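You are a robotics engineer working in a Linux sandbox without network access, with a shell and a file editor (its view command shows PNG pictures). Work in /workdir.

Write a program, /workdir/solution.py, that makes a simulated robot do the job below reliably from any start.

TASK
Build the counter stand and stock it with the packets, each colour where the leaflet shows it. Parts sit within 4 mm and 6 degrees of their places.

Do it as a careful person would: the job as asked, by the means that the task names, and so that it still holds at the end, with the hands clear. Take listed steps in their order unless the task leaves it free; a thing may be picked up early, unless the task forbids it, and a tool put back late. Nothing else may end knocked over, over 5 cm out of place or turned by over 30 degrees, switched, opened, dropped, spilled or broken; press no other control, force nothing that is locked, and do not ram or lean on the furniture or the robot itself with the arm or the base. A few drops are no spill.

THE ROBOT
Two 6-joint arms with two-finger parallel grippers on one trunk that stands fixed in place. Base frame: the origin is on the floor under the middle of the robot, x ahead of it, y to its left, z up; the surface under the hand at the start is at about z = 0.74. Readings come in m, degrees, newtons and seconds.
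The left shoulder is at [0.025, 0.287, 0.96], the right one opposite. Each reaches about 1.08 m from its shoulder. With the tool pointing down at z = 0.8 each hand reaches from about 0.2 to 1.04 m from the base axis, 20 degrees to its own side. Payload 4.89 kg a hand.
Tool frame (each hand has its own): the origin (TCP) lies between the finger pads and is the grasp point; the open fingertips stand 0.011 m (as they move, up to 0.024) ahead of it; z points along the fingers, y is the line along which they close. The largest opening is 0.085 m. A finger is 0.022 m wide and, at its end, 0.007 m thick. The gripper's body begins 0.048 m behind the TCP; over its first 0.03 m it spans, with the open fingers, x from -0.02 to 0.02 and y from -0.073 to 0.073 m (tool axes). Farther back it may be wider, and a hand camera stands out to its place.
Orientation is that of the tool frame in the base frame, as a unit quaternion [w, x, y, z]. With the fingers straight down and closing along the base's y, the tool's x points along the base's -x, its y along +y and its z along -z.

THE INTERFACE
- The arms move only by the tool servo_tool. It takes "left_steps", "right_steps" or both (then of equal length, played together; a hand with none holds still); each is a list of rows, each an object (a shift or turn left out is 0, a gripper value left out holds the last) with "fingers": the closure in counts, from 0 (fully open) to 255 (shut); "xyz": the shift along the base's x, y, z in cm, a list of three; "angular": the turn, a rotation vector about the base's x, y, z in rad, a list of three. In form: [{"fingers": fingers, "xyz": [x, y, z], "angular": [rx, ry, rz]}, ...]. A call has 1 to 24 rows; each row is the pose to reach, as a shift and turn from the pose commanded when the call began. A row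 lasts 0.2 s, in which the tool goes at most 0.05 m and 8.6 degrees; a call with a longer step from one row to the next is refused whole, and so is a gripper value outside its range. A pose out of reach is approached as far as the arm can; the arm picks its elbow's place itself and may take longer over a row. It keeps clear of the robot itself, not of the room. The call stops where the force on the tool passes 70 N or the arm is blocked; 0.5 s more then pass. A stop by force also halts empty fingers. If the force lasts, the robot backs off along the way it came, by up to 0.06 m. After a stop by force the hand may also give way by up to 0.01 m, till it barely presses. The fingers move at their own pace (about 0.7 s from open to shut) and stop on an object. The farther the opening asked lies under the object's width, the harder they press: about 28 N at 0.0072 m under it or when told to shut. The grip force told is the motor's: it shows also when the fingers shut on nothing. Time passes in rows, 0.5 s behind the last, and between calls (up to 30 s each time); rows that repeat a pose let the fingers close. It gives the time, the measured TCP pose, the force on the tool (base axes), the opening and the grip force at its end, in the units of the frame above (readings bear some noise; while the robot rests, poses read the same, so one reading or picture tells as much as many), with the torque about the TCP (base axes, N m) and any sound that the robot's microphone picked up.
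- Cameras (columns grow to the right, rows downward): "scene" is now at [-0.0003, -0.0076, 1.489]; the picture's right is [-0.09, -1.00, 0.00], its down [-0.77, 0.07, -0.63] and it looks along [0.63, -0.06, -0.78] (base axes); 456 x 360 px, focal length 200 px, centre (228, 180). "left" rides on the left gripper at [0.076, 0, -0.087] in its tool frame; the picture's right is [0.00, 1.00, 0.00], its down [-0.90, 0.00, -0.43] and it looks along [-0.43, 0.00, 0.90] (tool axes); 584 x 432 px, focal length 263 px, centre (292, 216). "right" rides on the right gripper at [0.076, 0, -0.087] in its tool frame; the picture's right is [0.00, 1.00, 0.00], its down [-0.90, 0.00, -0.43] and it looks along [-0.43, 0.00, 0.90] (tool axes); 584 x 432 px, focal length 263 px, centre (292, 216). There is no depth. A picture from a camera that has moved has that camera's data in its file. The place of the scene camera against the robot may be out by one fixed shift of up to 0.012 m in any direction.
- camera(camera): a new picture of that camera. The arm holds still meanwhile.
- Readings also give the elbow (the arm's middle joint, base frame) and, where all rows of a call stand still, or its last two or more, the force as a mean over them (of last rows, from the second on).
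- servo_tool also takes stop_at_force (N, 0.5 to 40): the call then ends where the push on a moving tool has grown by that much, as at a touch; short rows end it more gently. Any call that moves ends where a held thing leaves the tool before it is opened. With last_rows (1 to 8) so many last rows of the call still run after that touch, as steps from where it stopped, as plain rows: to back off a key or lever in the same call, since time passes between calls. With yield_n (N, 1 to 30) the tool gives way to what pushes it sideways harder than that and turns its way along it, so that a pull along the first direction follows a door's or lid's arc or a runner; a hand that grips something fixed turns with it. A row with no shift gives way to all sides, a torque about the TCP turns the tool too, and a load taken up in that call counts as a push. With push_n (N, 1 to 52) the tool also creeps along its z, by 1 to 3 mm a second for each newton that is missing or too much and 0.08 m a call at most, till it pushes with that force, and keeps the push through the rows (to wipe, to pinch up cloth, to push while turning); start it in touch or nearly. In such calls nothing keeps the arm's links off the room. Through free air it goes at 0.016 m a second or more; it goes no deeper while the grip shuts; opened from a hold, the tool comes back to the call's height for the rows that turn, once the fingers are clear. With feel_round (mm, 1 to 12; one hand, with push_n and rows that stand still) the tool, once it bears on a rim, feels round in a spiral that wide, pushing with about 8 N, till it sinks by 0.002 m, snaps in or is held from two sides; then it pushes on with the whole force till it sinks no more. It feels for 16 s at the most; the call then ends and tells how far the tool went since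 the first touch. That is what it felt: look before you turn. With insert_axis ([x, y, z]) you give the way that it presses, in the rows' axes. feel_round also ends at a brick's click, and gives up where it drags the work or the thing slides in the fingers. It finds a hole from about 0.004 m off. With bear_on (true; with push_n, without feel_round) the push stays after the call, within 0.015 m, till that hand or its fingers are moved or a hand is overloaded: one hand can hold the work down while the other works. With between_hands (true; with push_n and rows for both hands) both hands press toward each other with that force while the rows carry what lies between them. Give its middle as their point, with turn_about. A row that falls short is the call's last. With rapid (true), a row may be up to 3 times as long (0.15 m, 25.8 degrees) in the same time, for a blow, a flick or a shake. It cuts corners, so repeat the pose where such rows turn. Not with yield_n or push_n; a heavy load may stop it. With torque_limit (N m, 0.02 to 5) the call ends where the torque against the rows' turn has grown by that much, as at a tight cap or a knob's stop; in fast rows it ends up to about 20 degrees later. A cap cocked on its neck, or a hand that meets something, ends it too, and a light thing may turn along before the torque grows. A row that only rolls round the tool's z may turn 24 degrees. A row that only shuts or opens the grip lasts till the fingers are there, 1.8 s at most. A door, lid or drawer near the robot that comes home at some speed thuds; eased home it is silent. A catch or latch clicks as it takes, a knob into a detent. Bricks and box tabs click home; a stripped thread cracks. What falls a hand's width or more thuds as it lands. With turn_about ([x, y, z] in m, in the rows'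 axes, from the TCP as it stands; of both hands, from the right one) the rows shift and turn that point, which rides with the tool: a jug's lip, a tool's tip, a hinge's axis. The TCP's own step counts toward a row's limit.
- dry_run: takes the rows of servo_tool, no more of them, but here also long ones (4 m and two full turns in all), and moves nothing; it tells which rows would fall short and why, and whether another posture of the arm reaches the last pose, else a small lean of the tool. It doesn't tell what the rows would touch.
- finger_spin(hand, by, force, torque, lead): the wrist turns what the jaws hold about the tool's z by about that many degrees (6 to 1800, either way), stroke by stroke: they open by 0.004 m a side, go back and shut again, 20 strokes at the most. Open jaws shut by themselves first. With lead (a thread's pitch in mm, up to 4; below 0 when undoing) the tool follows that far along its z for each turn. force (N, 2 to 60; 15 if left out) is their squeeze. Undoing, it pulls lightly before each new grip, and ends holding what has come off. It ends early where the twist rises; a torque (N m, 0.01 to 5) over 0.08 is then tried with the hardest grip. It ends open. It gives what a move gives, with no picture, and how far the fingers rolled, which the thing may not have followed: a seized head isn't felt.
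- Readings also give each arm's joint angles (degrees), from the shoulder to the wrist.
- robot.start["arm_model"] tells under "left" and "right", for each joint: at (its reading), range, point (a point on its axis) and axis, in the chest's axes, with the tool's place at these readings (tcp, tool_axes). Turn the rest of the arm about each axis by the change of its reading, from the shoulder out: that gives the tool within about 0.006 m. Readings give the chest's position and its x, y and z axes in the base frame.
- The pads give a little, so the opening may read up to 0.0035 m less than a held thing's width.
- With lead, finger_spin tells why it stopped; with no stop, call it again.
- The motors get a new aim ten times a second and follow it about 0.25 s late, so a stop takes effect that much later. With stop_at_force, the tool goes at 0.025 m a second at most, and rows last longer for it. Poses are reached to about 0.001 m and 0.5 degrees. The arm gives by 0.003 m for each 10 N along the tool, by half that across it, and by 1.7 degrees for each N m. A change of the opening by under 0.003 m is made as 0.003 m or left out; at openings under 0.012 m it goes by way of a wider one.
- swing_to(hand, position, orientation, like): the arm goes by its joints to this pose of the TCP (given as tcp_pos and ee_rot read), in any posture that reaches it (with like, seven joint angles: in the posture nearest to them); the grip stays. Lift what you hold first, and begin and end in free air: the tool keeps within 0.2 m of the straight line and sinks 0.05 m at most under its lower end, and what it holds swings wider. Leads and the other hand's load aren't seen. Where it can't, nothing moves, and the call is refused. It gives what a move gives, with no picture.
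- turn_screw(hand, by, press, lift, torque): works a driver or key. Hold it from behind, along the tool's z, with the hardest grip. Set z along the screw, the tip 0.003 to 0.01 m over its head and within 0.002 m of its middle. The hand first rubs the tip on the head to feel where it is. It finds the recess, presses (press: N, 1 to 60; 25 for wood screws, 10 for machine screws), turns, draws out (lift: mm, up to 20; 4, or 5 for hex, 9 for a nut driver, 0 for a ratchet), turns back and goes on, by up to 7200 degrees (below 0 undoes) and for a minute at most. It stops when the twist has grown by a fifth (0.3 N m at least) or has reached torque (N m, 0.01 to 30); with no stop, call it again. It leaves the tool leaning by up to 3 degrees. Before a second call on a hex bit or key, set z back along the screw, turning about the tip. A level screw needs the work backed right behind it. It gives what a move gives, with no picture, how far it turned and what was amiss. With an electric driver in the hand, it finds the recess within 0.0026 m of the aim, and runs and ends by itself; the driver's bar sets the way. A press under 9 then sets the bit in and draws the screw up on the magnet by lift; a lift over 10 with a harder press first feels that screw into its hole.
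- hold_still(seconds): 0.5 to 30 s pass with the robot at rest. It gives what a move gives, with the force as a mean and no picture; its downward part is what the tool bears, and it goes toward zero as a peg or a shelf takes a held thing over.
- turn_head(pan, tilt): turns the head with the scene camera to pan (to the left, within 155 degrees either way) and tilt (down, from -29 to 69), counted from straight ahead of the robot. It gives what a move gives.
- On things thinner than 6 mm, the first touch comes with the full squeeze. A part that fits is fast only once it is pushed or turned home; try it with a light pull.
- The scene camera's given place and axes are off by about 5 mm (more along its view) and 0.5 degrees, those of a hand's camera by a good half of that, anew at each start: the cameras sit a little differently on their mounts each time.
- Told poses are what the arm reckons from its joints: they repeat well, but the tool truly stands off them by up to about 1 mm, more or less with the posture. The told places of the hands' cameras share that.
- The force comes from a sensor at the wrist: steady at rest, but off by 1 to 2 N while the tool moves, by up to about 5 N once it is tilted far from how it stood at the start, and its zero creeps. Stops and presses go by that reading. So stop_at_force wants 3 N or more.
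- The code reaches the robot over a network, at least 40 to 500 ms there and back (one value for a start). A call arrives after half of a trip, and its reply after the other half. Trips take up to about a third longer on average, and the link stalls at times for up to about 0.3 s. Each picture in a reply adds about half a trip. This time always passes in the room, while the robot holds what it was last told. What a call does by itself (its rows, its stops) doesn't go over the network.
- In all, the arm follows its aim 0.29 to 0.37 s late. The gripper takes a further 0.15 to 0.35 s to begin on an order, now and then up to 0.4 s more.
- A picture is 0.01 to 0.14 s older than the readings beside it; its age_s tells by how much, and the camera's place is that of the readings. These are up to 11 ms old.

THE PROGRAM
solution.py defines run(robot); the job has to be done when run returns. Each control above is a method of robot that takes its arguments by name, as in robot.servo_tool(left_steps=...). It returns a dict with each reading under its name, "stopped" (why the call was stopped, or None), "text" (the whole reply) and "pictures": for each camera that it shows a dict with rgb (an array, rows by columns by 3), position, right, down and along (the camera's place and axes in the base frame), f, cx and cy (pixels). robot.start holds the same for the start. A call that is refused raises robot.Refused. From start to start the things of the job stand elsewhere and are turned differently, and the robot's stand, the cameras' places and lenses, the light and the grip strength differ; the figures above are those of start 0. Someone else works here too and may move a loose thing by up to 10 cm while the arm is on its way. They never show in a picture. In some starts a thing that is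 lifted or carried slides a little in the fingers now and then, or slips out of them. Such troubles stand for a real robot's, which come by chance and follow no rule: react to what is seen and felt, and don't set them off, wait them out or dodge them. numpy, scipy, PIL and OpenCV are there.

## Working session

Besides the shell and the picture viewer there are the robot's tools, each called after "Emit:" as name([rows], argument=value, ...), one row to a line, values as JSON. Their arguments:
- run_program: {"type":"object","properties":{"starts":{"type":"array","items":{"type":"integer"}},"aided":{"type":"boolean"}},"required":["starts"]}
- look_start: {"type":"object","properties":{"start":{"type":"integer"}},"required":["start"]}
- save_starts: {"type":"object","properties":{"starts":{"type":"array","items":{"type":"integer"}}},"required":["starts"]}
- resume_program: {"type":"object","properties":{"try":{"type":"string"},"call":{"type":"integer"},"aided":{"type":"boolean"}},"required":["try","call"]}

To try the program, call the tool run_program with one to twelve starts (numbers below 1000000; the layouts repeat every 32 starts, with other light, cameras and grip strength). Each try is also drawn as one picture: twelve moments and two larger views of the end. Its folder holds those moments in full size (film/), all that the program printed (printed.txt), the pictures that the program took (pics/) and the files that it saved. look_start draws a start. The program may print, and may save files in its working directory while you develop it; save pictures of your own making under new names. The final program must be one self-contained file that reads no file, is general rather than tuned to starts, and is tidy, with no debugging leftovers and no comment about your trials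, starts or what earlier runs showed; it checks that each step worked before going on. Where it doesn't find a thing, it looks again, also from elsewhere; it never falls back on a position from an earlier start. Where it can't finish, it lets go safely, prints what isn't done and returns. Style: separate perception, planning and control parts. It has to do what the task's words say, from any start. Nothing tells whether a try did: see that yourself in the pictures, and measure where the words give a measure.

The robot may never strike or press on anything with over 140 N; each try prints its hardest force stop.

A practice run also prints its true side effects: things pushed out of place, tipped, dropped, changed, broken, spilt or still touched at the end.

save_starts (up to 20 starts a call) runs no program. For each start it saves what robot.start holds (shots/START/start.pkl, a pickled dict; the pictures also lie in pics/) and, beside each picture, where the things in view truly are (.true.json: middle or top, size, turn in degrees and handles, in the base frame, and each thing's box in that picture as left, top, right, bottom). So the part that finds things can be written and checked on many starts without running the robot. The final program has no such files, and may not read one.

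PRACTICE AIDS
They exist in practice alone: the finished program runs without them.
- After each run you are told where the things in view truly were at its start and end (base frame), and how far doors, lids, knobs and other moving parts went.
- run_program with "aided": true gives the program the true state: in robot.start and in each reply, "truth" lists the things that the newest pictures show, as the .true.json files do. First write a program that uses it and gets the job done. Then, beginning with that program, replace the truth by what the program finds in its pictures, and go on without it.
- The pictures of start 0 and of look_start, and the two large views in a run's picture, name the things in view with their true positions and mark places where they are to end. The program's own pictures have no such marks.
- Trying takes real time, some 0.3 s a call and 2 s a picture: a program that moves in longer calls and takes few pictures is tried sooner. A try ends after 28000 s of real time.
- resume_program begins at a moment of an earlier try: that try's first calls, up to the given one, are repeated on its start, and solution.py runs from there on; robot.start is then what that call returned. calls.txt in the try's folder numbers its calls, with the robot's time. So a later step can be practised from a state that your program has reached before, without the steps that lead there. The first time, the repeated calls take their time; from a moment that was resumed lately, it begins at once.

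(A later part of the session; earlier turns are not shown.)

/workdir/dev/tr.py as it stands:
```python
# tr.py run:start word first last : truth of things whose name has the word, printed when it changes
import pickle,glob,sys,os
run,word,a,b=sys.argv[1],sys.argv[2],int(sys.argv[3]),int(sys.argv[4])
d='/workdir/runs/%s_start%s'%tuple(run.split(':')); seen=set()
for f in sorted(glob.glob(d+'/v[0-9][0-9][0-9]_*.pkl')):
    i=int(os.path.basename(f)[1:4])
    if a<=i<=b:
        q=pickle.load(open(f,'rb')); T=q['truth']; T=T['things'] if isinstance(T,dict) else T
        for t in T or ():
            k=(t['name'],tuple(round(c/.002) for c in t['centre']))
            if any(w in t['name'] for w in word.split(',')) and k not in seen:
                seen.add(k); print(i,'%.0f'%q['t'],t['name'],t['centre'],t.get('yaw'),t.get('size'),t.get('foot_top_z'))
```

Emit:
run_program(starts=[400,401,402,403,404,405,406,407], aided=true)

```text
start 400: the program ran to its end; ended at 853 s after 464 calls; force stops 0; side effects: none; picture: runs/031_start400/film.png
truly, at the start (base frame, m): stand base middle [0.605, -0.154, 0.761], turned -90.0 degrees; stepped side middle [0.568, 0.288, 0.791], turned -90.0 degrees; pocket shelf middle [0.627, 0.164, 0.751], turned 0.0 degrees; sign post middle [0.718, 0.287, 0.81], turned -90.0 degrees; stepped side middle [0.568, 0.248, 0.791], turned -90.0 degrees; pocket shelf middle [0.626, 0.061, 0.751], turned 0.0 degrees; sign post middle [0.718, 0.247, 0.81], turned -90.0 degrees; header sign middle [0.755, -0.465, 0.774], turned -90.0 degrees; shop packet middle [0.429, -0.459, 0.75], turned -72.0 degrees; shop packet middle [0.679, -0.379, 0.753], turned -90.0 degrees; shop packet middle [0.321, -0.54, 0.749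], turned -136.0 degrees; shop packet middle [0.597, -0.549, 0.753], turned -95.0 degrees; shop packet middle [0.515, -0.411, 0.753], turned 101.0 degrees; shop packet middle [0.597, -0.464, 0.753], turned -85.0 degrees; shop packet middle [0.679, -0.549, 0.753], turned -95.0 degrees; shop packet middle [0.597, -0.379, 0.753], turned -90.0 degrees
truly, at the end (base frame, m): stand base middle [0.605, -0.154, 0.761], turned -90.0 degrees; stepped side middle [0.628, -0.037, 0.79], turned -89.0 degrees; pocket shelf middle [0.668, -0.154, 0.831], turned -90.0 degrees; sign post middle [0.724, -0.068, 0.82], turned -90.0 degrees; stepped side middle [0.629, -0.271, 0.79], turned -90.0 degrees; pocket shelf middle [0.589, -0.154, 0.796], turned -90.0 degrees; sign post middle [0.725, -0.238, 0.82], turned -120.0 degrees; header sign middle [0.724, -0.153, 0.899], turned -90.0 degrees; shop packet middle [0.513, -0.089, 0.763], turned -89.0 degrees; shop packet middle [0.667, -0.224, 0.837], turned -89.0 degrees; shop packet middle [0.511, -0.227, 0.763], turned -180.0 degrees; shop packet middle [0.59, -0.087, 0.802], turned -91.0 degrees; shop packet middle [0.592, -0.157, 0.802], turned 90.0 degrees; shop packet middle [0.589, -0.221, 0.802], turned -89.0 degrees; shop packet middle [0.665, -0.082, 0.837], turned -89.0 degrees; shop packet middle [0.669, -0.152, 0.837], turned -90.0 degrees
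853 The stand is built and stocked.

start 401: the program ran to its end; ended at 879 s after 503 calls; force stops 0; side effects: none; picture: runs/031_start401/film.png
truly, at the start (base frame, m): stand base middle [0.714, -0.015, 0.761], turned -90.0 degrees; stepped side middle [0.66, 0.437, 0.791], turned -90.0 degrees; pocket shelf middle [0.72, 0.313, 0.751], turned 0.0 degrees; sign post middle [0.81, 0.437, 0.81], turned -90.0 degrees; stepped side middle [0.66, 0.397, 0.791], turned -90.0 degrees; pocket shelf middle [0.72, 0.21, 0.751], turned 0.0 degrees; sign post middle [0.81, 0.397, 0.81], turned -90.0 degrees; header sign middle [0.855, -0.315, 0.774], turned -90.0 degrees; shop packet middle [0.608, -0.483, 0.75], turned 103.0 degrees; shop packet middle [0.779, -0.23, 0.753], turned -90.0 degrees; shop packet middle [0.454, -0.371, 0.749], turned 69.0 degrees; shop packet middle [0.707, -0.413, 0.753], turned 179.0 degrees; shop packet middle [0.615, -0.23, 0.753], turned -90.0 degrees; shop packet middle [0.697, -0.315, 0.753], turned -85.0 degrees; shop packet middle [0.794, -0.415, 0.753], turned -20.0 degrees; shop packet middle [0.697, -0.23, 0.753], turned -90.0 degrees
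truly, at the end (base frame, m): stand base middle [0.714, -0.016, 0.761], turned -91.0 degrees; stepped side middle [0.739, 0.1, 0.79], turned -91.0 degrees; pocket shelf middle [0.776, -0.017, 0.831], turned -91.0 degrees; sign post middle [0.835, 0.067, 0.82], turned -91.0 degrees; stepped side middle [0.736, -0.134, 0.79], turned -91.0 degrees; pocket shelf middle [0.699, -0.016, 0.796], turned 89.0 degrees; sign post middle [0.833, -0.103, 0.82], turned -121.0 degrees; header sign middle [0.834, -0.018, 0.899], turned -91.0 degrees; shop packet middle [0.697, -0.015, 0.802], turned 178.0 degrees; shop packet middle [0.774, -0.085, 0.837], turned -91.0 degrees; shop packet middle [0.62, -0.086, 0.763], turned 89.0 degrees; shop packet middle [0.702, 0.052, 0.802], turned 89.0 degrees; shop packet middle [0.621, 0.054, 0.763], turned -91.0 degrees; shop packet middle [0.777, -0.017, 0.837], turned -91.0 degrees; shop packet middle [0.778, 0.051, 0.837], turned -95.0 degrees; shop packet middle [0.699, -0.084, 0.802], turned -92.0 degrees
238 upper shelf: the shelf slipped out of the left hand
878 The stand is built and stocked.

start 402: the program ran to its end; ended at 816 s after 479 calls; force stops 0; side effects: none; picture: runs/031_start402/film.png
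truly, at the start (base frame, m): stand base middle [0.655, -0.165, 0.761], turned -90.0 degrees; stepped side middle [0.607, 0.283, 0.791], turned -89.0 degrees; pocket shelf middle [0.693, 0.162, 0.751], turned 2.0 degrees; sign post middle [0.757, 0.287, 0.81], turned -89.0 degrees; stepped side middle [0.608, 0.243, 0.791], turned -89.0 degrees; pocket shelf middle [0.672, 0.058, 0.751], turned 1.0 degrees; sign post middle [0.758, 0.247, 0.81], turned -89.0 degrees; header sign middle [0.805, -0.465, 0.774], turned -90.0 degrees; shop packet middle [0.565, -0.549, 0.753], turned -95.0 degrees; shop packet middle [0.729, -0.379, 0.753], turned -90.0 degrees; shop packet middle [0.565, -0.464, 0.753], turned -85.0 degrees; shop packet middle [0.647, -0.549, 0.753], turned -95.0 degrees; shop packet middle [0.551, -0.374, 0.753], turned -150.0 degrees; shop packet middle [0.647, -0.464, 0.753], turned -85.0 degrees; shop packet middle [0.742, -0.564, 0.753], turned -97.0 degrees; shop packet middle [0.647, -0.379, 0.753], turned -90.0 degrees
truly, at the end (base frame, m): stand base middle [0.655, -0.165, 0.761], turned -90.0 degrees; stepped side middle [0.678, -0.048, 0.79], turned -90.0 degrees; pocket shelf middle [0.717, -0.165, 0.831], turned -89.0 degrees; sign post middle [0.775, -0.08, 0.82], turned -76.0 degrees; stepped side middle [0.679, -0.282, 0.79], turned -90.0 degrees; pocket shelf middle [0.639, -0.165, 0.796], turned 90.0 degrees; sign post middle [0.775, -0.249, 0.82], turned -119.0 degrees; header sign middle [0.775, -0.165, 0.899], turned -90.0 degrees; shop packet middle [0.637, -0.164, 0.802], turned -89.0 degrees; shop packet middle [0.715, -0.231, 0.837], turned -89.0 degrees; shop packet middle [0.561, -0.234, 0.763], turned -90.0 degrees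; shop packet middle [0.639, -0.094, 0.802], turned -90.0 degrees; shop packet middle [0.561, -0.095, 0.763], turned 178.0 degrees; shop packet middle [0.716, -0.162, 0.837], turned -88.0 degrees; shop packet middle [0.717, -0.092, 0.837], turned -179.0 degrees; shop packet middle [0.639, -0.232, 0.802], turned -90.0 degrees
816 The stand is built and stocked.

start 403: the program ran to its end; ended at 762 s after 459 calls; force stops 0; side effects: none; picture: runs/031_start403/film.png
truly, at the start (base frame, m): stand base middle [0.667, -0.068, 0.761], turned -92.0 degrees; stepped side middle [0.605, 0.384, 0.791], turned -88.0 degrees; pocket shelf middle [0.67, 0.262, 0.751], turned 2.0 degrees; sign post middle [0.755, 0.39, 0.81], turned -88.0 degrees; stepped side middle [0.607, 0.344, 0.791], turned -88.0 degrees; pocket shelf middle [0.674, 0.159, 0.751], turned 2.0 degrees; sign post middle [0.757, 0.35, 0.81], turned -88.0 degrees; header sign middle [0.805, -0.365, 0.774], turned -90.0 degrees; shop packet middle [0.565, -0.449, 0.753], turned -95.0 degrees; shop packet middle [0.729, -0.279, 0.753], turned -90.0 degrees; shop packet middle [0.422, -0.356, 0.749], turned -111.0 degrees; shop packet middle [0.647, -0.449, 0.753], turned -95.0 degrees; shop packet middle [0.565, -0.279, 0.753], turned -90.0 degrees; shop packet middle [0.647, -0.364, 0.753], turned -85.0 degrees; shop packet middle [0.729, -0.449, 0.753], turned -95.0 degrees; shop packet middle [0.647, -0.279, 0.753], turned -90.0 degrees
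truly, at the end (base frame, m): stand base middle [0.667, -0.068, 0.761], turned -92.0 degrees; stepped side middle [0.695, 0.047, 0.79], turned -92.0 degrees; pocket shelf middle [0.73, -0.071, 0.831], turned -92.0 degrees; sign post middle [0.79, 0.012, 0.82], turned -86.0 degrees; stepped side middle [0.686, -0.186, 0.79], turned -92.0 degrees; pocket shelf middle [0.652, -0.068, 0.796], turned 88.0 degrees; sign post middle [0.783, -0.158, 0.82], turned -59.0 degrees; header sign middle [0.787, -0.072, 0.899], turned -92.0 degrees; shop packet middle [0.65, -0.066, 0.802], turned -93.0 degrees; shop packet middle [0.724, -0.139, 0.837], turned -92.0 degrees; shop packet middle [0.573, 0.007, 0.763], turned -92.0 degrees; shop packet middle [0.653, 0.005, 0.802], turned -90.0 degrees; shop packet middle [0.57, -0.133, 0.763], turned -92.0 degrees; shop packet middle [0.732, -0.072, 0.837], turned -93.0 degrees; shop packet middle [0.731, 0.001, 0.837], turned -93.0 degrees; shop packet middle [0.649, -0.136, 0.802], turned -92.0 degrees
762 The stand is built and stocked.

start 404: the program ran to its end; ended at 867 s after 458 calls; force stops 0; side effects: none; picture: runs/031_start404/film.png
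truly, at the start (base frame, m): stand base middle [0.655, -0.115, 0.761], turned -90.0 degrees; stepped side middle [0.61, 0.337, 0.791], turned -90.0 degrees; pocket shelf middle [0.646, 0.216, 0.751], turned 163.0 degrees; sign post middle [0.76, 0.337, 0.81], turned -90.0 degrees; stepped side middle [0.61, 0.297, 0.791], turned -90.0 degrees; pocket shelf middle [0.67, 0.11, 0.751], turned 0.0 degrees; sign post middle [0.76, 0.297, 0.81], turned -90.0 degrees; header sign middle [0.805, -0.415, 0.774], turned -90.0 degrees; shop packet middle [0.456, -0.577, 0.749], turned -42.0 degrees; shop packet middle [0.729, -0.33, 0.753], turned -90.0 degrees; shop packet middle [0.547, -0.443, 0.753], turned 8.0 degrees; shop packet middle [0.647, -0.5, 0.753], turned -95.0 degrees; shop packet middle [0.547, -0.364, 0.753], turned -82.0 degrees; shop packet middle [0.647, -0.415, 0.753], turned -85.0 degrees; shop packet middle [0.729, -0.5, 0.753], turned -95.0 degrees; shop packet middle [0.647, -0.33, 0.753], turned -90.0 degrees
truly, at the end (base frame, m): stand base middle [0.655, -0.115, 0.761], turned -90.0 degrees; stepped side middle [0.678, 0.002, 0.79], turned -90.0 degrees; pocket shelf middle [0.717, -0.115, 0.831], turned 90.0 degrees; sign post middle [0.775, -0.03, 0.82], turned -90.0 degrees; stepped side middle [0.678, -0.232, 0.79], turned -90.0 degrees; pocket shelf middle [0.639, -0.115, 0.796], turned -90.0 degrees; sign post middle [0.775, -0.2, 0.82], turned -150.0 degrees; header sign middle [0.775, -0.115, 0.899], turned -90.0 degrees; shop packet middle [0.638, -0.115, 0.802], turned -1.0 degrees; shop packet middle [0.716, -0.186, 0.837], turned -87.0 degrees; shop packet middle [0.561, -0.186, 0.763], turned 1.0 degrees; shop packet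 middle [0.641, -0.044, 0.802], turned -91.0 degrees; shop packet middle [0.559, -0.044, 0.763], turned -91.0 degrees; shop packet middle [0.718, -0.113, 0.837], turned -89.0 degrees; shop packet middle [0.716, -0.043, 0.837], turned -89.0 degrees; shop packet middle [0.638, -0.183, 0.802], turned -91.0 degrees
866 The stand is built and stocked.

start 405: the program ran to its end; ended at 2855 s after 1077 calls; force stops 0; side effects: none; picture: runs/031_start405/film.png
truly, at the start (base frame, m): stand base middle [0.655, -0.115, 0.761], turned -90.0 degrees; stepped side middle [0.665, 0.343, 0.791], turned -94.0 degrees; pocket shelf middle [0.716, 0.215, 0.751], turned -4.0 degrees; sign post middle [0.815, 0.332, 0.81], turned -94.0 degrees; stepped side middle [0.663, 0.303, 0.791], turned -94.0 degrees; pocket shelf middle [0.709, 0.112, 0.751], turned -4.0 degrees; sign post middle [0.812, 0.292, 0.81], turned -94.0 degrees; header sign middle [0.805, -0.415, 0.774], turned -90.0 degrees; shop packet middle [0.548, -0.514, 0.753], turned -83.0 degrees; shop packet middle [0.741, -0.314, 0.753], turned -36.0 degrees; shop packet middle [0.565, -0.415, 0.753], turned -85.0 degrees; shop packet middle [0.647, -0.5, 0.753], turned -95.0 degrees; shop packet middle [0.427, -0.329, 0.749], turned 82.0 degrees; shop packet middle [0.647, -0.415, 0.753], turned -85.0 degrees; shop packet middle [0.754, -0.5, 0.753], turned 88.0 degrees; shop packet middle [0.647, -0.33, 0.753], turned -90.0 degrees
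truly, at the end (base frame, m): stand base middle [0.654, -0.111, 0.761], turned -90.0 degrees; stepped side middle [0.676, 0.006, 0.79], turned -90.0 degrees; pocket shelf middle [0.715, -0.111, 0.831], turned -90.0 degrees; sign post middle [0.774, -0.026, 0.82], turned -119.0 degrees; stepped side middle [0.676, -0.228, 0.79], turned -90.0 degrees; pocket shelf middle [0.637, -0.11, 0.796], turned -90.0 degrees; sign post middle [0.773, -0.197, 0.82], turned -157.0 degrees; header sign middle [0.773, -0.112, 0.899], turned -90.0 degrees; shop packet middle [0.561, -0.039, 0.763], turned 1.0 degrees; shop packet middle [0.716, -0.038, 0.837], turned -91.0 degrees; shop packet middle [0.559, -0.178, 0.763], turned -92.0 degrees; shop packet middle [0.637, -0.179, 0.802], turned -89.0 degrees; shop packet middle [0.638, -0.111, 0.802], turned 90.0 degrees; shop packet middle [0.714, -0.107, 0.837], turned -90.0 degrees; shop packet middle [0.56, -0.113, 0.763], turned 90.0 degrees; shop packet middle [0.635, -0.039, 0.802], turned -90.0 degrees
992 white packet at the back centre: the right hand fell short by 7 mm
998 While recovering: the right hand fell short by 7 mm
1176 white packet at the back centre: the white packet was not found
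1705 white packet at the back centre: no grip brings the white packet to its place
1776 green packet at the back right: the green packet is not where it was
2301 white packet at the back centre: the white packet was not found
2854 The stand is built and stocked.

start 406: the program ran to its end; ended at 790 s after 462 calls; force stops 0; side effects: none; picture: runs/031_start406/film.png
truly, at the start (base frame, m): stand base middle [0.615, -0.067, 0.761], turned -87.0 degrees; stepped side middle [0.57, 0.393, 0.791], turned -90.0 degrees; pocket shelf middle [0.631, 0.269, 0.751], turned 0.0 degrees; sign post middle [0.72, 0.394, 0.81], turned -90.0 degrees; stepped side middle [0.57, 0.353, 0.791], turned -90.0 degrees; pocket shelf middle [0.632, 0.166, 0.751], turned 0.0 degrees; sign post middle [0.72, 0.354, 0.81], turned -90.0 degrees; header sign middle [0.742, -0.365, 0.774], turned -88.0 degrees; shop packet middle [0.506, -0.459, 0.753], turned -93.0 degrees; shop packet middle [0.677, -0.283, 0.753], turned -107.0 degrees; shop packet middle [0.502, -0.374, 0.753], turned -83.0 degrees; shop packet middle [0.588, -0.456, 0.753], turned -93.0 degrees; shop packet middle [0.423, -0.433, 0.749], turned -4.0 degrees; shop packet middle [0.584, -0.371, 0.753], turned -83.0 degrees; shop packet middle [0.67, -0.453, 0.753], turned -93.0 degrees; shop packet middle [0.581, -0.286, 0.753], turned -88.0 degrees
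truly, at the end (base frame, m): stand base middle [0.615, -0.067, 0.761], turned -87.0 degrees; stepped side middle [0.632, 0.051, 0.79], turned -87.0 degrees; pocket shelf middle [0.677, -0.064, 0.831], turned -87.0 degrees; sign post middle [0.73, 0.025, 0.82], turned -86.0 degrees; stepped side middle [0.645, -0.182, 0.79], turned -87.0 degrees; pocket shelf middle [0.599, -0.068, 0.796], turned -87.0 degrees; sign post middle [0.739, -0.145, 0.82], turned -116.0 degrees; header sign middle [0.734, -0.06, 0.899], turned -87.0 degrees; shop packet middle [0.597, -0.066, 0.802], turned -87.0 degrees; shop packet middle [0.679, -0.132, 0.837], turned -86.0 degrees; shop packet middle [0.515, 0.0, 0.763], turned -87.0 degrees; shop packet middle [0.602, -0.135, 0.802], turned -86.0 degrees; shop packet middle [0.526, -0.14, 0.763], turned 4.0 degrees; shop packet middle [0.675, -0.063, 0.837], turned -87.0 degrees; shop packet middle [0.671, 0.008, 0.837], turned -87.0 degrees; shop packet middle [0.596, 0.002, 0.802], turned -86.0 degrees
790 The stand is built and stocked.

start 407: the program ran to its end; ended at 963 s after 468 calls; force stops 0; side effects: none; picture: runs/031_start407/film.png
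truly, at the start (base frame, m): stand base middle [0.61, -0.229, 0.761], turned -91.0 degrees; stepped side middle [0.557, 0.233, 0.791], turned -86.0 degrees; pocket shelf middle [0.625, 0.113, 0.751], turned 4.0 degrees; sign post middle [0.707, 0.243, 0.81], turned -86.0 degrees; stepped side middle [0.56, 0.193, 0.791], turned -86.0 degrees; pocket shelf middle [0.632, 0.01, 0.751], turned 4.0 degrees; sign post middle [0.71, 0.203, 0.81], turned -86.0 degrees; header sign middle [0.755, -0.515, 0.774], turned -90.0 degrees; shop packet middle [0.407, -0.664, 0.749], turned -82.0 degrees; shop packet middle [0.679, -0.429, 0.753], turned -90.0 degrees; shop packet middle [0.378, -0.432, 0.749], turned -13.0 degrees; shop packet middle [0.597, -0.599, 0.753], turned -95.0 degrees; shop packet middle [0.515, -0.429, 0.753], turned -90.0 degrees; shop packet middle [0.597, -0.514, 0.753], turned -85.0 degrees; shop packet middle [0.679, -0.599, 0.753], turned -95.0 degrees; shop packet middle [0.597, -0.429, 0.753], turned -90.0 degrees
truly, at the end (base frame, m): stand base middle [0.61, -0.229, 0.761], turned -91.0 degrees; stepped side middle [0.635, -0.112, 0.79], turned -91.0 degrees; pocket shelf middle [0.673, -0.23, 0.831], turned 89.0 degrees; sign post middle [0.732, -0.145, 0.82], turned -87.0 degrees; stepped side middle [0.633, -0.346, 0.79], turned -91.0 degrees; pocket shelf middle [0.595, -0.229, 0.796], turned 89.0 degrees; sign post middle [0.73, -0.315, 0.82], turned -86.0 degrees; header sign middle [0.73, -0.23, 0.899], turned -91.0 degrees; shop packet middle [0.596, -0.227, 0.802], turned -91.0 degrees; shop packet middle [0.672, -0.301, 0.837], turned -2.0 degrees; shop packet middle [0.517, -0.159, 0.763], turned 0.0 degrees; shop packet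 middle [0.596, -0.157, 0.802], turned -92.0 degrees; shop packet middle [0.514, -0.296, 0.763], turned -92.0 degrees; shop packet middle [0.672, -0.228, 0.837], turned -92.0 degrees; shop packet middle [0.673, -0.159, 0.837], turned -91.0 degrees; shop packet middle [0.594, -0.298, 0.802], turned -93.0 degrees
963 The stand is built and stocked.
```

```bash
cd /workdir/runs/031_start405; awk '$1+0>900 && $1+0<1060' log.txt | grep -v -E 'GOAL_FOR|CAN_SET|   side|  fit |   base|post  \(1[12]|  shelf|HALT|  header' | cut -c1-250 | tail -62 | head -48; cd /workdir/dev; python3 tr.py 031:405 packet 0 700 | awk '$2>900'| cut -c1-200 | head -40
```

```text
 997.9 #418 PRINT While recovering: the right hand fell short by 7 mm
 997.9 #418 FILL white packet at the back centre
 997.9 #418 GRIP_SERVES white packet at the back centre
 997.9 #418 FETCH white packet at the back centre
 997.9 #418 EXAMINE white packet
1000.9 #419   R 8 f 0  (762.5 -296.2 866.2 yaw 15.0 lean 17.9) d [-0.27 -0.24  0.44] F [ 1.3 -0.6  0.4] w 84.7 g 0.0
1000.9 #420    view 155 right
1005.5 #421   R 12 f 0  (817.0 -287.9 865.8 yaw -0.1 lean 7.1) d [-0.59  0.36 -0.76] F [-0.6 -0.2  0.3] w 84.7 g 0.0
1005.5 #422    view 156 right
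1005.5 #422    find white packet [155, 156] ['(780.5 -297.3 728.7 yaw 0.0 lean 0.0)']
1005.5 #422    wide [155, 156] 0.3s white packet  (780.6 -298.3 730.1 yaw -88.8 lean 0.0) by [1.04 0.06 1.4  0.   0.   0.  ] seen 208 m 0.35
1005.5 #422    wide [155, 156] 0.3s white packet  (788.9 -298.7 739.5 yaw -80.4 lean 78.3) by [  1.64   8.34  10.8   -6.61 -78.11   6.98] seen 162 m 0.69
1005.5 #422    film yaw -38.0
1005.5 #422 RELAY white packet white packet at the back centre
1005.5 #422 DRAG 
1017.8 #423   R 14 f 255  (788.5 -290.2 825.5 yaw 44.9 lean 0.1) d [-0.27  0.2   0.37] F [-0.1 -0.3  0.9] w 0.0 g 29.8
1017.8 #424    view 157 right
1017.8 #424        white packet  (784.8 -299.8 744.7 yaw -118.4 lean 78.3) by [ 6.59 -0.95  0.05 -0.   -0.   -0.  ] seen 73 m 0.49
1017.8 #424    film yaw -7.0
1020.5 #425   R 3 f None  (776.4 -290.5 829.6 yaw 43.5 lean 6.8) d [ 0.41 -0.25 -0.28] F [ 0.7 -0.3  0. ] w 0.0 g 30.1
1022.5 #426   R 4 f None  (777.1 -291.4 814.9 yaw 43.5 lean 6.6) d [-0.03  0.05  0.02] F [ 0.3 -0.5  0.8] w 0.0 g 30.3
1028.4 #427   R 24 f None {'stop_at_force': 3} (777.5 -291.5 798.3 yaw 43.5 lean 6.6) d [ 0.37 -0.05  0.02] F [ 0.5 -0.5  0.6] M [0.06, 0.09, 0.01] w 0.0 g 30.0
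1030.5 #428   R 4 f None  (777.6 -291.2 818.3 yaw 43.5 lean 6.6) d [0.47 0.25 0.02] F [ 0.6 -0.4 -0.2] w 0.0 g 30.4
1030.5 #428 EXAMINE white packet
1033.4 #429   R 8 f 0  (755.4 -299.2 871.8 yaw 15.1 lean 18.0) d [-0.64 -0.03 -0.19] F [ 1.7 -0.6  0.9] w 84.7 g 0.0
1033.4 #430    view 158 right
1038.2 #431   R 13 f 0  (818.9 -291.8 828.6 yaw 0.1 lean 6.9) d [ 0.23 -0.33  0.12] F [-0.6 -0.2  0. ] w 84.7 g 0.1
1038.2 #432    view 159 right
1038.2 #432    find white packet [158, 159] ['(777.8 -298.5 732.0 yaw 0.0 lean 0.0)']
1038.2 #432    wide [158, 159] 0.3s white packet  (777.9 -298.7 732.9 yaw -125.4 lean 0.0) by [0.15 0.24 0.92 0.   0.   0.  ] seen 208 m 0.32
1038.2 #432    wide [158, 159] 0.3s white packet  (776.9 -299.4 740.6 yaw -129.0 lean 66.8) by [  1.23  -0.12   8.65  47.3  -47.16  -3.12] seen 181 m 0.52
1038.2 #432    film yaw -25.0
1038.2 #432 SEEK white packet
1044.3 #433   R 17 f 0  (751.5 -384.1 999.9 yaw 74.8 lean 18.0) d [ 0.4  -0.01  0.17] F [ 1.2 -1.   1.2] w 84.7 g 0.0
1044.3 #434    view 160 right
1048.9 #435   R 13 f 0  (679.8 -292.1 999.0 yaw 0.1 lean 18.1) d [-0.38 -0.43 -0.73] F [ 1.1 -0.7  0.1] w 84.7 g 0.1
1048.9 #436    view 161 right
1053.5 #437   R 13 f 0  (750.8 -199.2 999.6 yaw -74.9 lean 17.9) d [-0.3   0.04 -0.13] F [-0.2  0.5 -0.3] w 84.7 g 0.1
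1053.5 #438    view 162 right
1058.3 #439   R 14 f 0  (822.9 -292.0 1015.4 yaw 0.0 lean 16.9) d [-0.62 -0.33  0.52] F [-1.1 -0.4  0. ] w 84.7 g 0.0
1058.3 #440    view 163 right
1058.3 #440 IDENTIFY white packet  
1058.3 #440    find white packet [160, 161, 162, 163] ['(678.9 -242.7 856.0 yaw 0.0 lean 0.0)', '(646.9 -412.7 742.0 yaw 0.0 lean 0.0)', '(628.9 -202.7 850.0 yaw 0.0 lean 0.0)', '(722.9 -194.7 802.0 yaw 0.0 lean 0.0)', '(676.9 -320.7 832.0 yaw 0.0 le
1058.3 #440        white packet  (680.7 -243.9 854.3 yaw -0.0 lean 13.8) by [  1.82  -1.28  -1.7   -6.85 -11.94  -0.  ] seen 416 m 0.43
1058.3 #440        white packet  (647.2 -414.4 745.3 yaw 0.0 lean 4.2) by [ 0.3  -1.76  3.33  2.75 -3.14  0.  ] seen 407 m 0.63
1058.3 #440        white packet  (628.2 -201.0 853.9 yaw 0.0 lean 10.3) by [-0.68  1.66  3.87  9.78  3.11  0.  ] seen 354 m 0.46
1058.3 #440        white packet  (722.9 -194.7 802.0 yaw 0.0 lean 0.0) by [0. 0. 0. 0. 0. 0.] seen 0 m 0.00
1058.3 #440        white packet  (678.7 -323.4 832.3 yaw 0.0 lean 13.7) by [  1.87  -2.74   0.31 -12.46  -5.67   0.  ] seen 416 m 0.41
155 1001 shop packet [0.559, -0.178, 0.763] -92.0 [0.058, 0.06, 0.017] [0.754, 0.771]
155 1001 shop packet [0.637, -0.175, 0.802] -89.0 [0.058, 0.06, 0.017] [0.793, 0.811]
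155 1001 shop packet [0.638, -0.107, 0.802] 90.0 [0.058, 0.06, 0.017] [0.793, 0.811]
155 1001 shop packet [0.56, -0.113, 0.763] 90.0 [0.058, 0.06, 0.017] [0.754, 0.771]
217 1398 shop packet [0.647, -0.33, 0.792] -90.0 [0.058, 0.06, 0.017] [0.784, 0.801]
218 1411 shop packet [0.41, -0.105, 0.768] -90.0 [0.058, 0.06, 0.017] [0.759, 0.777]
220 1434 shop packet [0.41, -0.105, 0.749] -90.0 [0.058, 0.06, 0.017] [0.74, 0.757]
223 1488 shop packet [0.41, -0.106, 0.789] -89.0 [0.058, 0.06, 0.017] [0.78, 0.798]
229 1583 shop packet [0.41, -0.105, 0.789] -90.0 [0.058, 0.06, 0.017] [0.779, 0.798]
268 1928 shop packet [0.637, -0.179, 0.802] -89.0 [0.058, 0.06, 0.017] [0.793, 0.81]
268 1928 shop packet [0.638, -0.111, 0.802] 90.0 [0.058, 0.06, 0.017] [0.793, 0.81]
273 1963 shop packet [0.56, -0.513, 0.753] -83.0 [0.058, 0.06, 0.017] [0.744, 0.761]
276 1989 shop packet [0.575, -0.512, 0.753] -83.0 [0.058, 0.06, 0.017] [0.744, 0.761]
279 2008 shop packet [0.575, -0.512, 0.792] -83.0 [0.058, 0.06, 0.017] [0.783, 0.801]
280 2020 shop packet [0.559, -0.041, 0.791] -2.0 [0.058, 0.06, 0.017] [0.782, 0.8]
282 2035 shop packet [0.561, -0.039, 0.763] 1.0 [0.058, 0.06, 0.017] [0.754, 0.771]
288 2078 shop packet [0.64, -0.041, 0.83] -90.0 [0.058, 0.06, 0.017] [0.821, 0.84]
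290 2094 shop packet [0.635, -0.039, 0.802] -90.0 [0.058, 0.06, 0.017] [0.793, 0.81]
295 2123 shop packet [0.741, -0.314, 0.793] -36.0 [0.058, 0.06, 0.017] [0.782, 0.804]
296 2136 shop packet [0.715, -0.04, 0.866] -88.0 [0.058, 0.06, 0.017] [0.855, 0.877]
298 2150 shop packet [0.716, -0.038, 0.837] -91.0 [0.058, 0.06, 0.017] [0.828, 0.845]
404 2754 shop packet [0.647, -0.415, 0.793] -85.0 [0.058, 0.06, 0.017] [0.784, 0.803]
405 2766 shop packet [0.716, -0.11, 0.866] -90.0 [0.058, 0.06, 0.017] [0.856, 0.876]
407 2781 shop packet [0.714, -0.107, 0.837] -90.0 [0.058, 0.06, 0.017] [0.828, 0.845]
```

```bash
cd /workdir/runs/031_start405; awk '$1+0>925 && $1+0<998' log.txt | grep -v -E 'GOAL_FOR|CAN_SET|   side|  fit |   base|post  \(1[12]|  shelf|HALT|  header| f 0 ' | cut -c1-230 | head -50; grep -m3 'find .* packet' log.txt | cut -c1-330; cat /workdir/dev/p4_packets.py | head -85
```

```text
 928.1 #401    view 147 left
 932.0 #403    view 148 right
 936.1 #405    view 149 right
 936.1 #405 IDENTIFY white packet  
 936.1 #405    find white packet [130, 131, 132, 133, 140, 141, 142, 143, 144, 145, 146, 147, 148, 149] ['(647.0 -412.0 742.0 yaw 0.0 lean 0.0)', '(727.0 -224.0 826.0 yaw 0.0 lean 0.0)', '(689.0 -210.0 820.0 yaw 0.0 lean 0.0)', '(
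 936.1 #405        white packet  (647.4 -413.4 744.9 yaw -0.0 lean 7.7) by [ 0.43 -1.45  2.92  7.19 -2.65 -0.  ] seen 1040 m 0.63
 936.1 #405        white packet  (727.4 -221.2 829.5 yaw -0.0 lean 8.4) by [ 0.38  2.77  3.47  8.   -2.43 -0.  ] seen 783 m 0.52
 936.1 #405        white packet  (691.0 -210.6 819.9 yaw -0.0 lean 3.5) by [ 1.96 -0.61 -0.09 -3.48 -0.17 -0.  ] seen 449 m 0.59
 936.1 #405        white packet  (649.4 -220.3 794.6 yaw -0.0 lean 8.0) by [-1.62  1.75  4.6   7.64 -2.34 -0.  ] seen 792 m 0.50
 936.1 #405        white packet  (310.4 -638.1 856.0 yaw -0.0 lean 4.9) by [-0.59 -0.07 -0.04  0.15  4.93 -0.  ] seen 158 m 0.09
 936.1 #405        white packet  (732.0 -12.9 817.6 yaw -0.0 lean 18.9) by [-2.95 -2.91 -2.41 -9.28 16.5  -0.  ] seen 166 m 0.47
 936.1 #405        white packet  (572.3 315.9 853.1 yaw 0.0 lean 8.9) by [ 3.34 -0.14 -2.89  8.95  0.14  0.  ] seen 309 m 0.21
 936.1 #405        white packet  (621.1 -136.8 785.5 yaw -0.0 lean 29.8) by [  8.06  -0.85   7.49  -4.53 -29.44  -0.  ] seen 370 m 0.58
 936.1 #405        white packet  (689.0 5.9 815.4 yaw 0.0 lean 15.4) by [  6.05   1.88   1.35   6.76 -13.89   0.  ] seen 567 m 0.47
 936.1 #405        white packet  (644.3 -289.6 851.2 yaw -0.0 lean 11.7) by [-0.69  2.41  1.17 10.4  -5.36 -0.  ] seen 982 m 0.31
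 936.1 #405        white packet  (605.0 -283.9 822.0 yaw -0.0 lean 6.9) by [ 0.02  0.13  1.97 -5.05 -4.65 -0.  ] seen 1061 m 0.39
 936.1 #405        white packet  (620.7 -97.5 783.8 yaw 0.0 lean 35.6) by [  9.65   0.55   5.78  11.66 -33.62   0.  ] seen 368 m 0.57
 936.1 #405        white packet  (686.9 -163.5 807.1 yaw 0.0 lean 11.8) by [-2.09  2.45 -6.87  1.84 11.68  0.  ] seen 326 m 0.55
 936.1 #405        white packet  (702.8 -275.2 856.3 yaw -0.0 lean 13.7) by [  1.83  -1.17   0.27 -10.38  -8.96  -0.  ] seen 788 m 0.35
 936.1 #405        white packet  (282.4 -709.6 773.1 yaw -0.0 lean 4.6) by [-0.56  0.36  1.1  -4.09 -2.04 -0.  ] seen 176 m 0.09
 936.1 #405        white packet  (572.8 -193.3 854.5 yaw 0.0 lean 11.7) by [  1.8   -1.26  -1.55 -10.78  -4.55   0.  ] seen 797 m 0.51
 936.1 #405        white packet  (731.5 -360.3 847.2 yaw -0.0 lean 5.2) by [-1.45 -0.28 -2.84 -0.9   5.15 -0.  ] seen 846 m 0.36
 936.1 #405        white packet  (529.3 -144.5 743.6 yaw -0.0 lean 22.5) by [ -1.65   1.49  -4.4  -12.94  18.44  -0.  ] seen 236 m 0.58
 936.1 #405        white packet  (809.6 -300.9 744.4 yaw 0.0 lean 19.4) by [-3.4   1.08 -3.64  6.1  18.41  0.  ] seen 765 m 0.65
 936.1 #405        white packet  (573.6 -129.7 854.4 yaw 0.0 lean 12.7) by [  2.61   2.33  -1.6    6.53 -10.84   0.  ] seen 681 m 0.41
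 936.1 #405 EXAMINE white packet
 966.0 #407    view 150 right
 969.3 #409    view 151 right
 969.3 #409    find white packet [150, 151] ['(648.0 -413.5 745.8 yaw 0.0 lean 0.0)']
 969.3 #409    wide [150, 151] 0.3s white packet  (647.5 -414.3 744.4 yaw 0.0 lean 0.0) by [-0.53 -0.84 -1.44  0.   -0.    0.  ] seen 208 m 0.50
 969.3 #409    wide [150, 151] 0.3s white packet  (647.6 -413.7 744.2 yaw -0.0 lean 4.6) by [-0.49 -0.14 -1.6   4.56 -0.31  0.  ] seen 208 m 0.57
 969.3 #409    film yaw 5.0
 969.3 #409 EXAMINE white packet
 973.5 #411    view 152 right
 978.7 #413    view 153 right
 978.7 #413    find white packet [152, 153] ['(787.3 -298.8 737.9 yaw 0.0 lean 0.0)', '(817.3 -296.8 737.9 yaw 0.0 lean 0.0)']
 978.7 #413    wide [152, 153] 0.3s white packet  (786.6 -299.0 738.2 yaw 0.0 lean 0.0) by [-0.65 -0.22  0.32  0.   -0.    0.  ] seen 208 m 0.24
 978.7 #413    wide [152, 153] 0.3s white packet  (796.4 -296.6 738.9 yaw 1.2 lean 78.6) by [  9.08   2.16   1.01 -78.61   0.25   1.04] seen 150 m 0.67
 978.7 #413    film yaw -45.0
 978.7 #413 RELAY white packet white packet at the back centre
 978.7 #413 DRAG 
 988.5 #414   R 4 f 255  (796.0 -288.5 826.0 yaw 45.0 lean 0.1) d [-0.29 -0.19  0.16] F [ 0.2 -0.6  0.1] w 0.0 g 28.6
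 988.5 #415    view 154 right
 988.5 #415        white packet  (791.5 -296.6 738.6 yaw -43.8 lean 78.6) by [-3.69 -3.11  0.02  0.    0.   -0.  ] seen 73 m 0.55
 988.5 #415    film yaw -45.0
 992.2 #416   R 9 f None  (742.0 -277.5 814.2 yaw 35.2 lean 43.3) d [ 0.28 -1.49  7.06] F [ 5.7 -5.3 14. ] w 0.0 g 28.6
 992.2 #416   !! drag OutOfReach('the right hand fell short by 7 mm')
 992.2 #416   !! relay OutOfReach('the right hand fell short by 7 mm')
 992.2 #416   !! fetch OutOfReach('the right hand fell short by 7 mm')
 992.2 #416   !! fill OutOfReach('the right hand fell short by 7 mm')
  54.4 #24    find green packet [0, 1, 2, 3, 4, 5, 6, 7, 8, 9, 10] ['(729.0 -416.0 743.7 yaw 0.0 lean 0.0)', '(753.0 -500.0 743.7 yaw 0.0 lean 0.0)', '(741.0 -316.0 743.7 yaw 0.0 lean 0.0)']
  54.4 #24    find white packet [0, 1, 2, 3, 4, 5, 6, 7, 8, 9, 10] ['(647.0 -496.0 743.7 yaw 0.0 lean 0.0)', '(647.0 -412.0 743.7 yaw 0.0 lean 0.0)', '(645.0 -328.0 743.7 yaw 0.0 lean 0.0)', '(829.0 356.0 743.7 yaw 0.0 lean 0.0)', '(581.0 334.0 743.7 yaw 0.0 lean 0.0)']
  54.4 #24    find pink packet [0, 1, 2, 3, 4, 5, 6, 7, 8, 9, 10] ['(565.0 -416.0 743.7 yaw 0.0 lean 0.0)', '(549.0 -514.0 743.7 yaw 0.0 lean 0.0)', '(427.0 -328.0 743.7 yaw 0.0 lean 0.0)']


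# =====================================================================================
# Perception, third part: the packets and the leaflet.
# =====================================================================================

STICKER_HEIGHT, FILM_HEIGHT = 0.017, 0.0085


def band_mean(image, inner, outer, quarter=None):
    """At each cell, the mean over a ring around it, or over a quarter of that; radii are in cells."""
    span = np.arange(-int(outer), int(outer) + 1)
    places = span[:, None] + 1j * span[None, :]
    kernel = (np.abs(places) >= inner) & (np.abs(places) <= outer)
    if quarter is not None:
        kernel &= np.abs(np.angle(places * 1j ** quarter)) <= np.pi / 4
    return cv2.filter2D(image.astype(np.float32), -1, (kernel / kernel.sum()).astype(np.float32))


def sticker_likeness(shape, views, masks, frame, cells):
    """For a level grid, how much the views show the shape's sticker there, from 0 to 1."""
    total, count = 0, 0
    for view, mask in zip(views, masks):
        flat, shown = view.flattened(view.image, frame, cells, CELL, mask)
        mix = flat @ shape.mix
        beside = np.sort([band_mean(mix, 7.5, 11, quarter) for quarter in range(4)], axis=0)[2:].mean(0)
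        contrast = np.maximum(band_mean(mix, 0, 5.5) - beside, 0)
        contrast = contrast / np.hypot(contrast, 25)
        whole = band_mean(shown, 0, 8) > 0.97
        total = total + whole * contrast * band_mean(shape.tint(flat), 0, 5.5) ** 2
        count = count + whole
    return total / np.maximum(count, 1)


def find_packets(shape, views, floors, area, known=(), covers=()):
    """The likely packets of the shape, other than the known ones, at one of these heights; the best first."""
    masks = [view.free_of(covers) for view in views]
    corner = area[0] - 0.025
    cells = np.ceil((area[1] + 0.025 - corner) / CELL).astype(int)
    likeness = np.array([sticker_likeness(shape, views, masks, shift(*corner, floor + STICKER_HEIGHT), cells)
                         for floor in floors])
    likeness *= np.pad(np.ones(cells - 20), 10)
    peaks = np.argwhere((likeness == maximum_filter(likeness, 25)) & (likeness > 0.25))
    found = []
    for peak in sorted(peaks, key=lambda cell: -likeness[tuple(cell)]):
        body = Body(shape, shift(*(corner + CELL * peak[1:]), floors[peak[0]]))
        if all(np.linalg.norm(body.centre - other.centre) > 0.028 for other in (*known, *found)):
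            found.append(body)
    return found


def fit_packet(body, views):
    """Fits a packet as lying level, unless a tilt suits the views clearly better."""
    tilted = Body(body.shape, body.pose)
    for one, play in ((body, sigmas(2, 2, 2)), (tilted, sigmas(3, 3, 3, 15, 15))):
        fit_widely(one, play, views, (), reaches=(5, 4, 3, 2))
    if lean_of(tilted.pose) > 10 and tilted.matched > body.matched + 0.05:
        body.pose, body.matched = tilted.pose, tilted.matched


def blurred(image, sigma):
    return cv2.GaussianBlur(image, (0, 0), sigma)


def on_straight_edges(image):
    """Where the image changes much more one way than the other."""
    down, across = np.gradient(blurred(image, 0.5))
    a, b, c = (blurred(square, 6) for square in (down * down, down * across, across * across))
    return np.hypot(a - c, 2 * b) > 0.66 * (a + c)


def film_yaw(body, views):
    """How far the packet's clear film is turned against the body's pose, within a quarter turn.

    Creases and glints roughen the picture inside the film's square; outside, it is smooth but for rims.
    """
    step, half = 0.0005, 110
    frame = body.lying @ shift(-half * step, -half * step, FILM_HEIGHT)
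    span = (np.arange(2 * half + 1) - half) * step
    places = span[:, None] + 1j * span[None, :]
    yaws = np.arange(-45, 45)
    scores = np.zeros(len(yaws))
    for view in views:
        grey, shown = view.flattened(np.log(view.image.mean(2) + 20), frame, places.shape, step)
        detail = blurred(grey, 1.2) - blurred(grey, 2.4)
```

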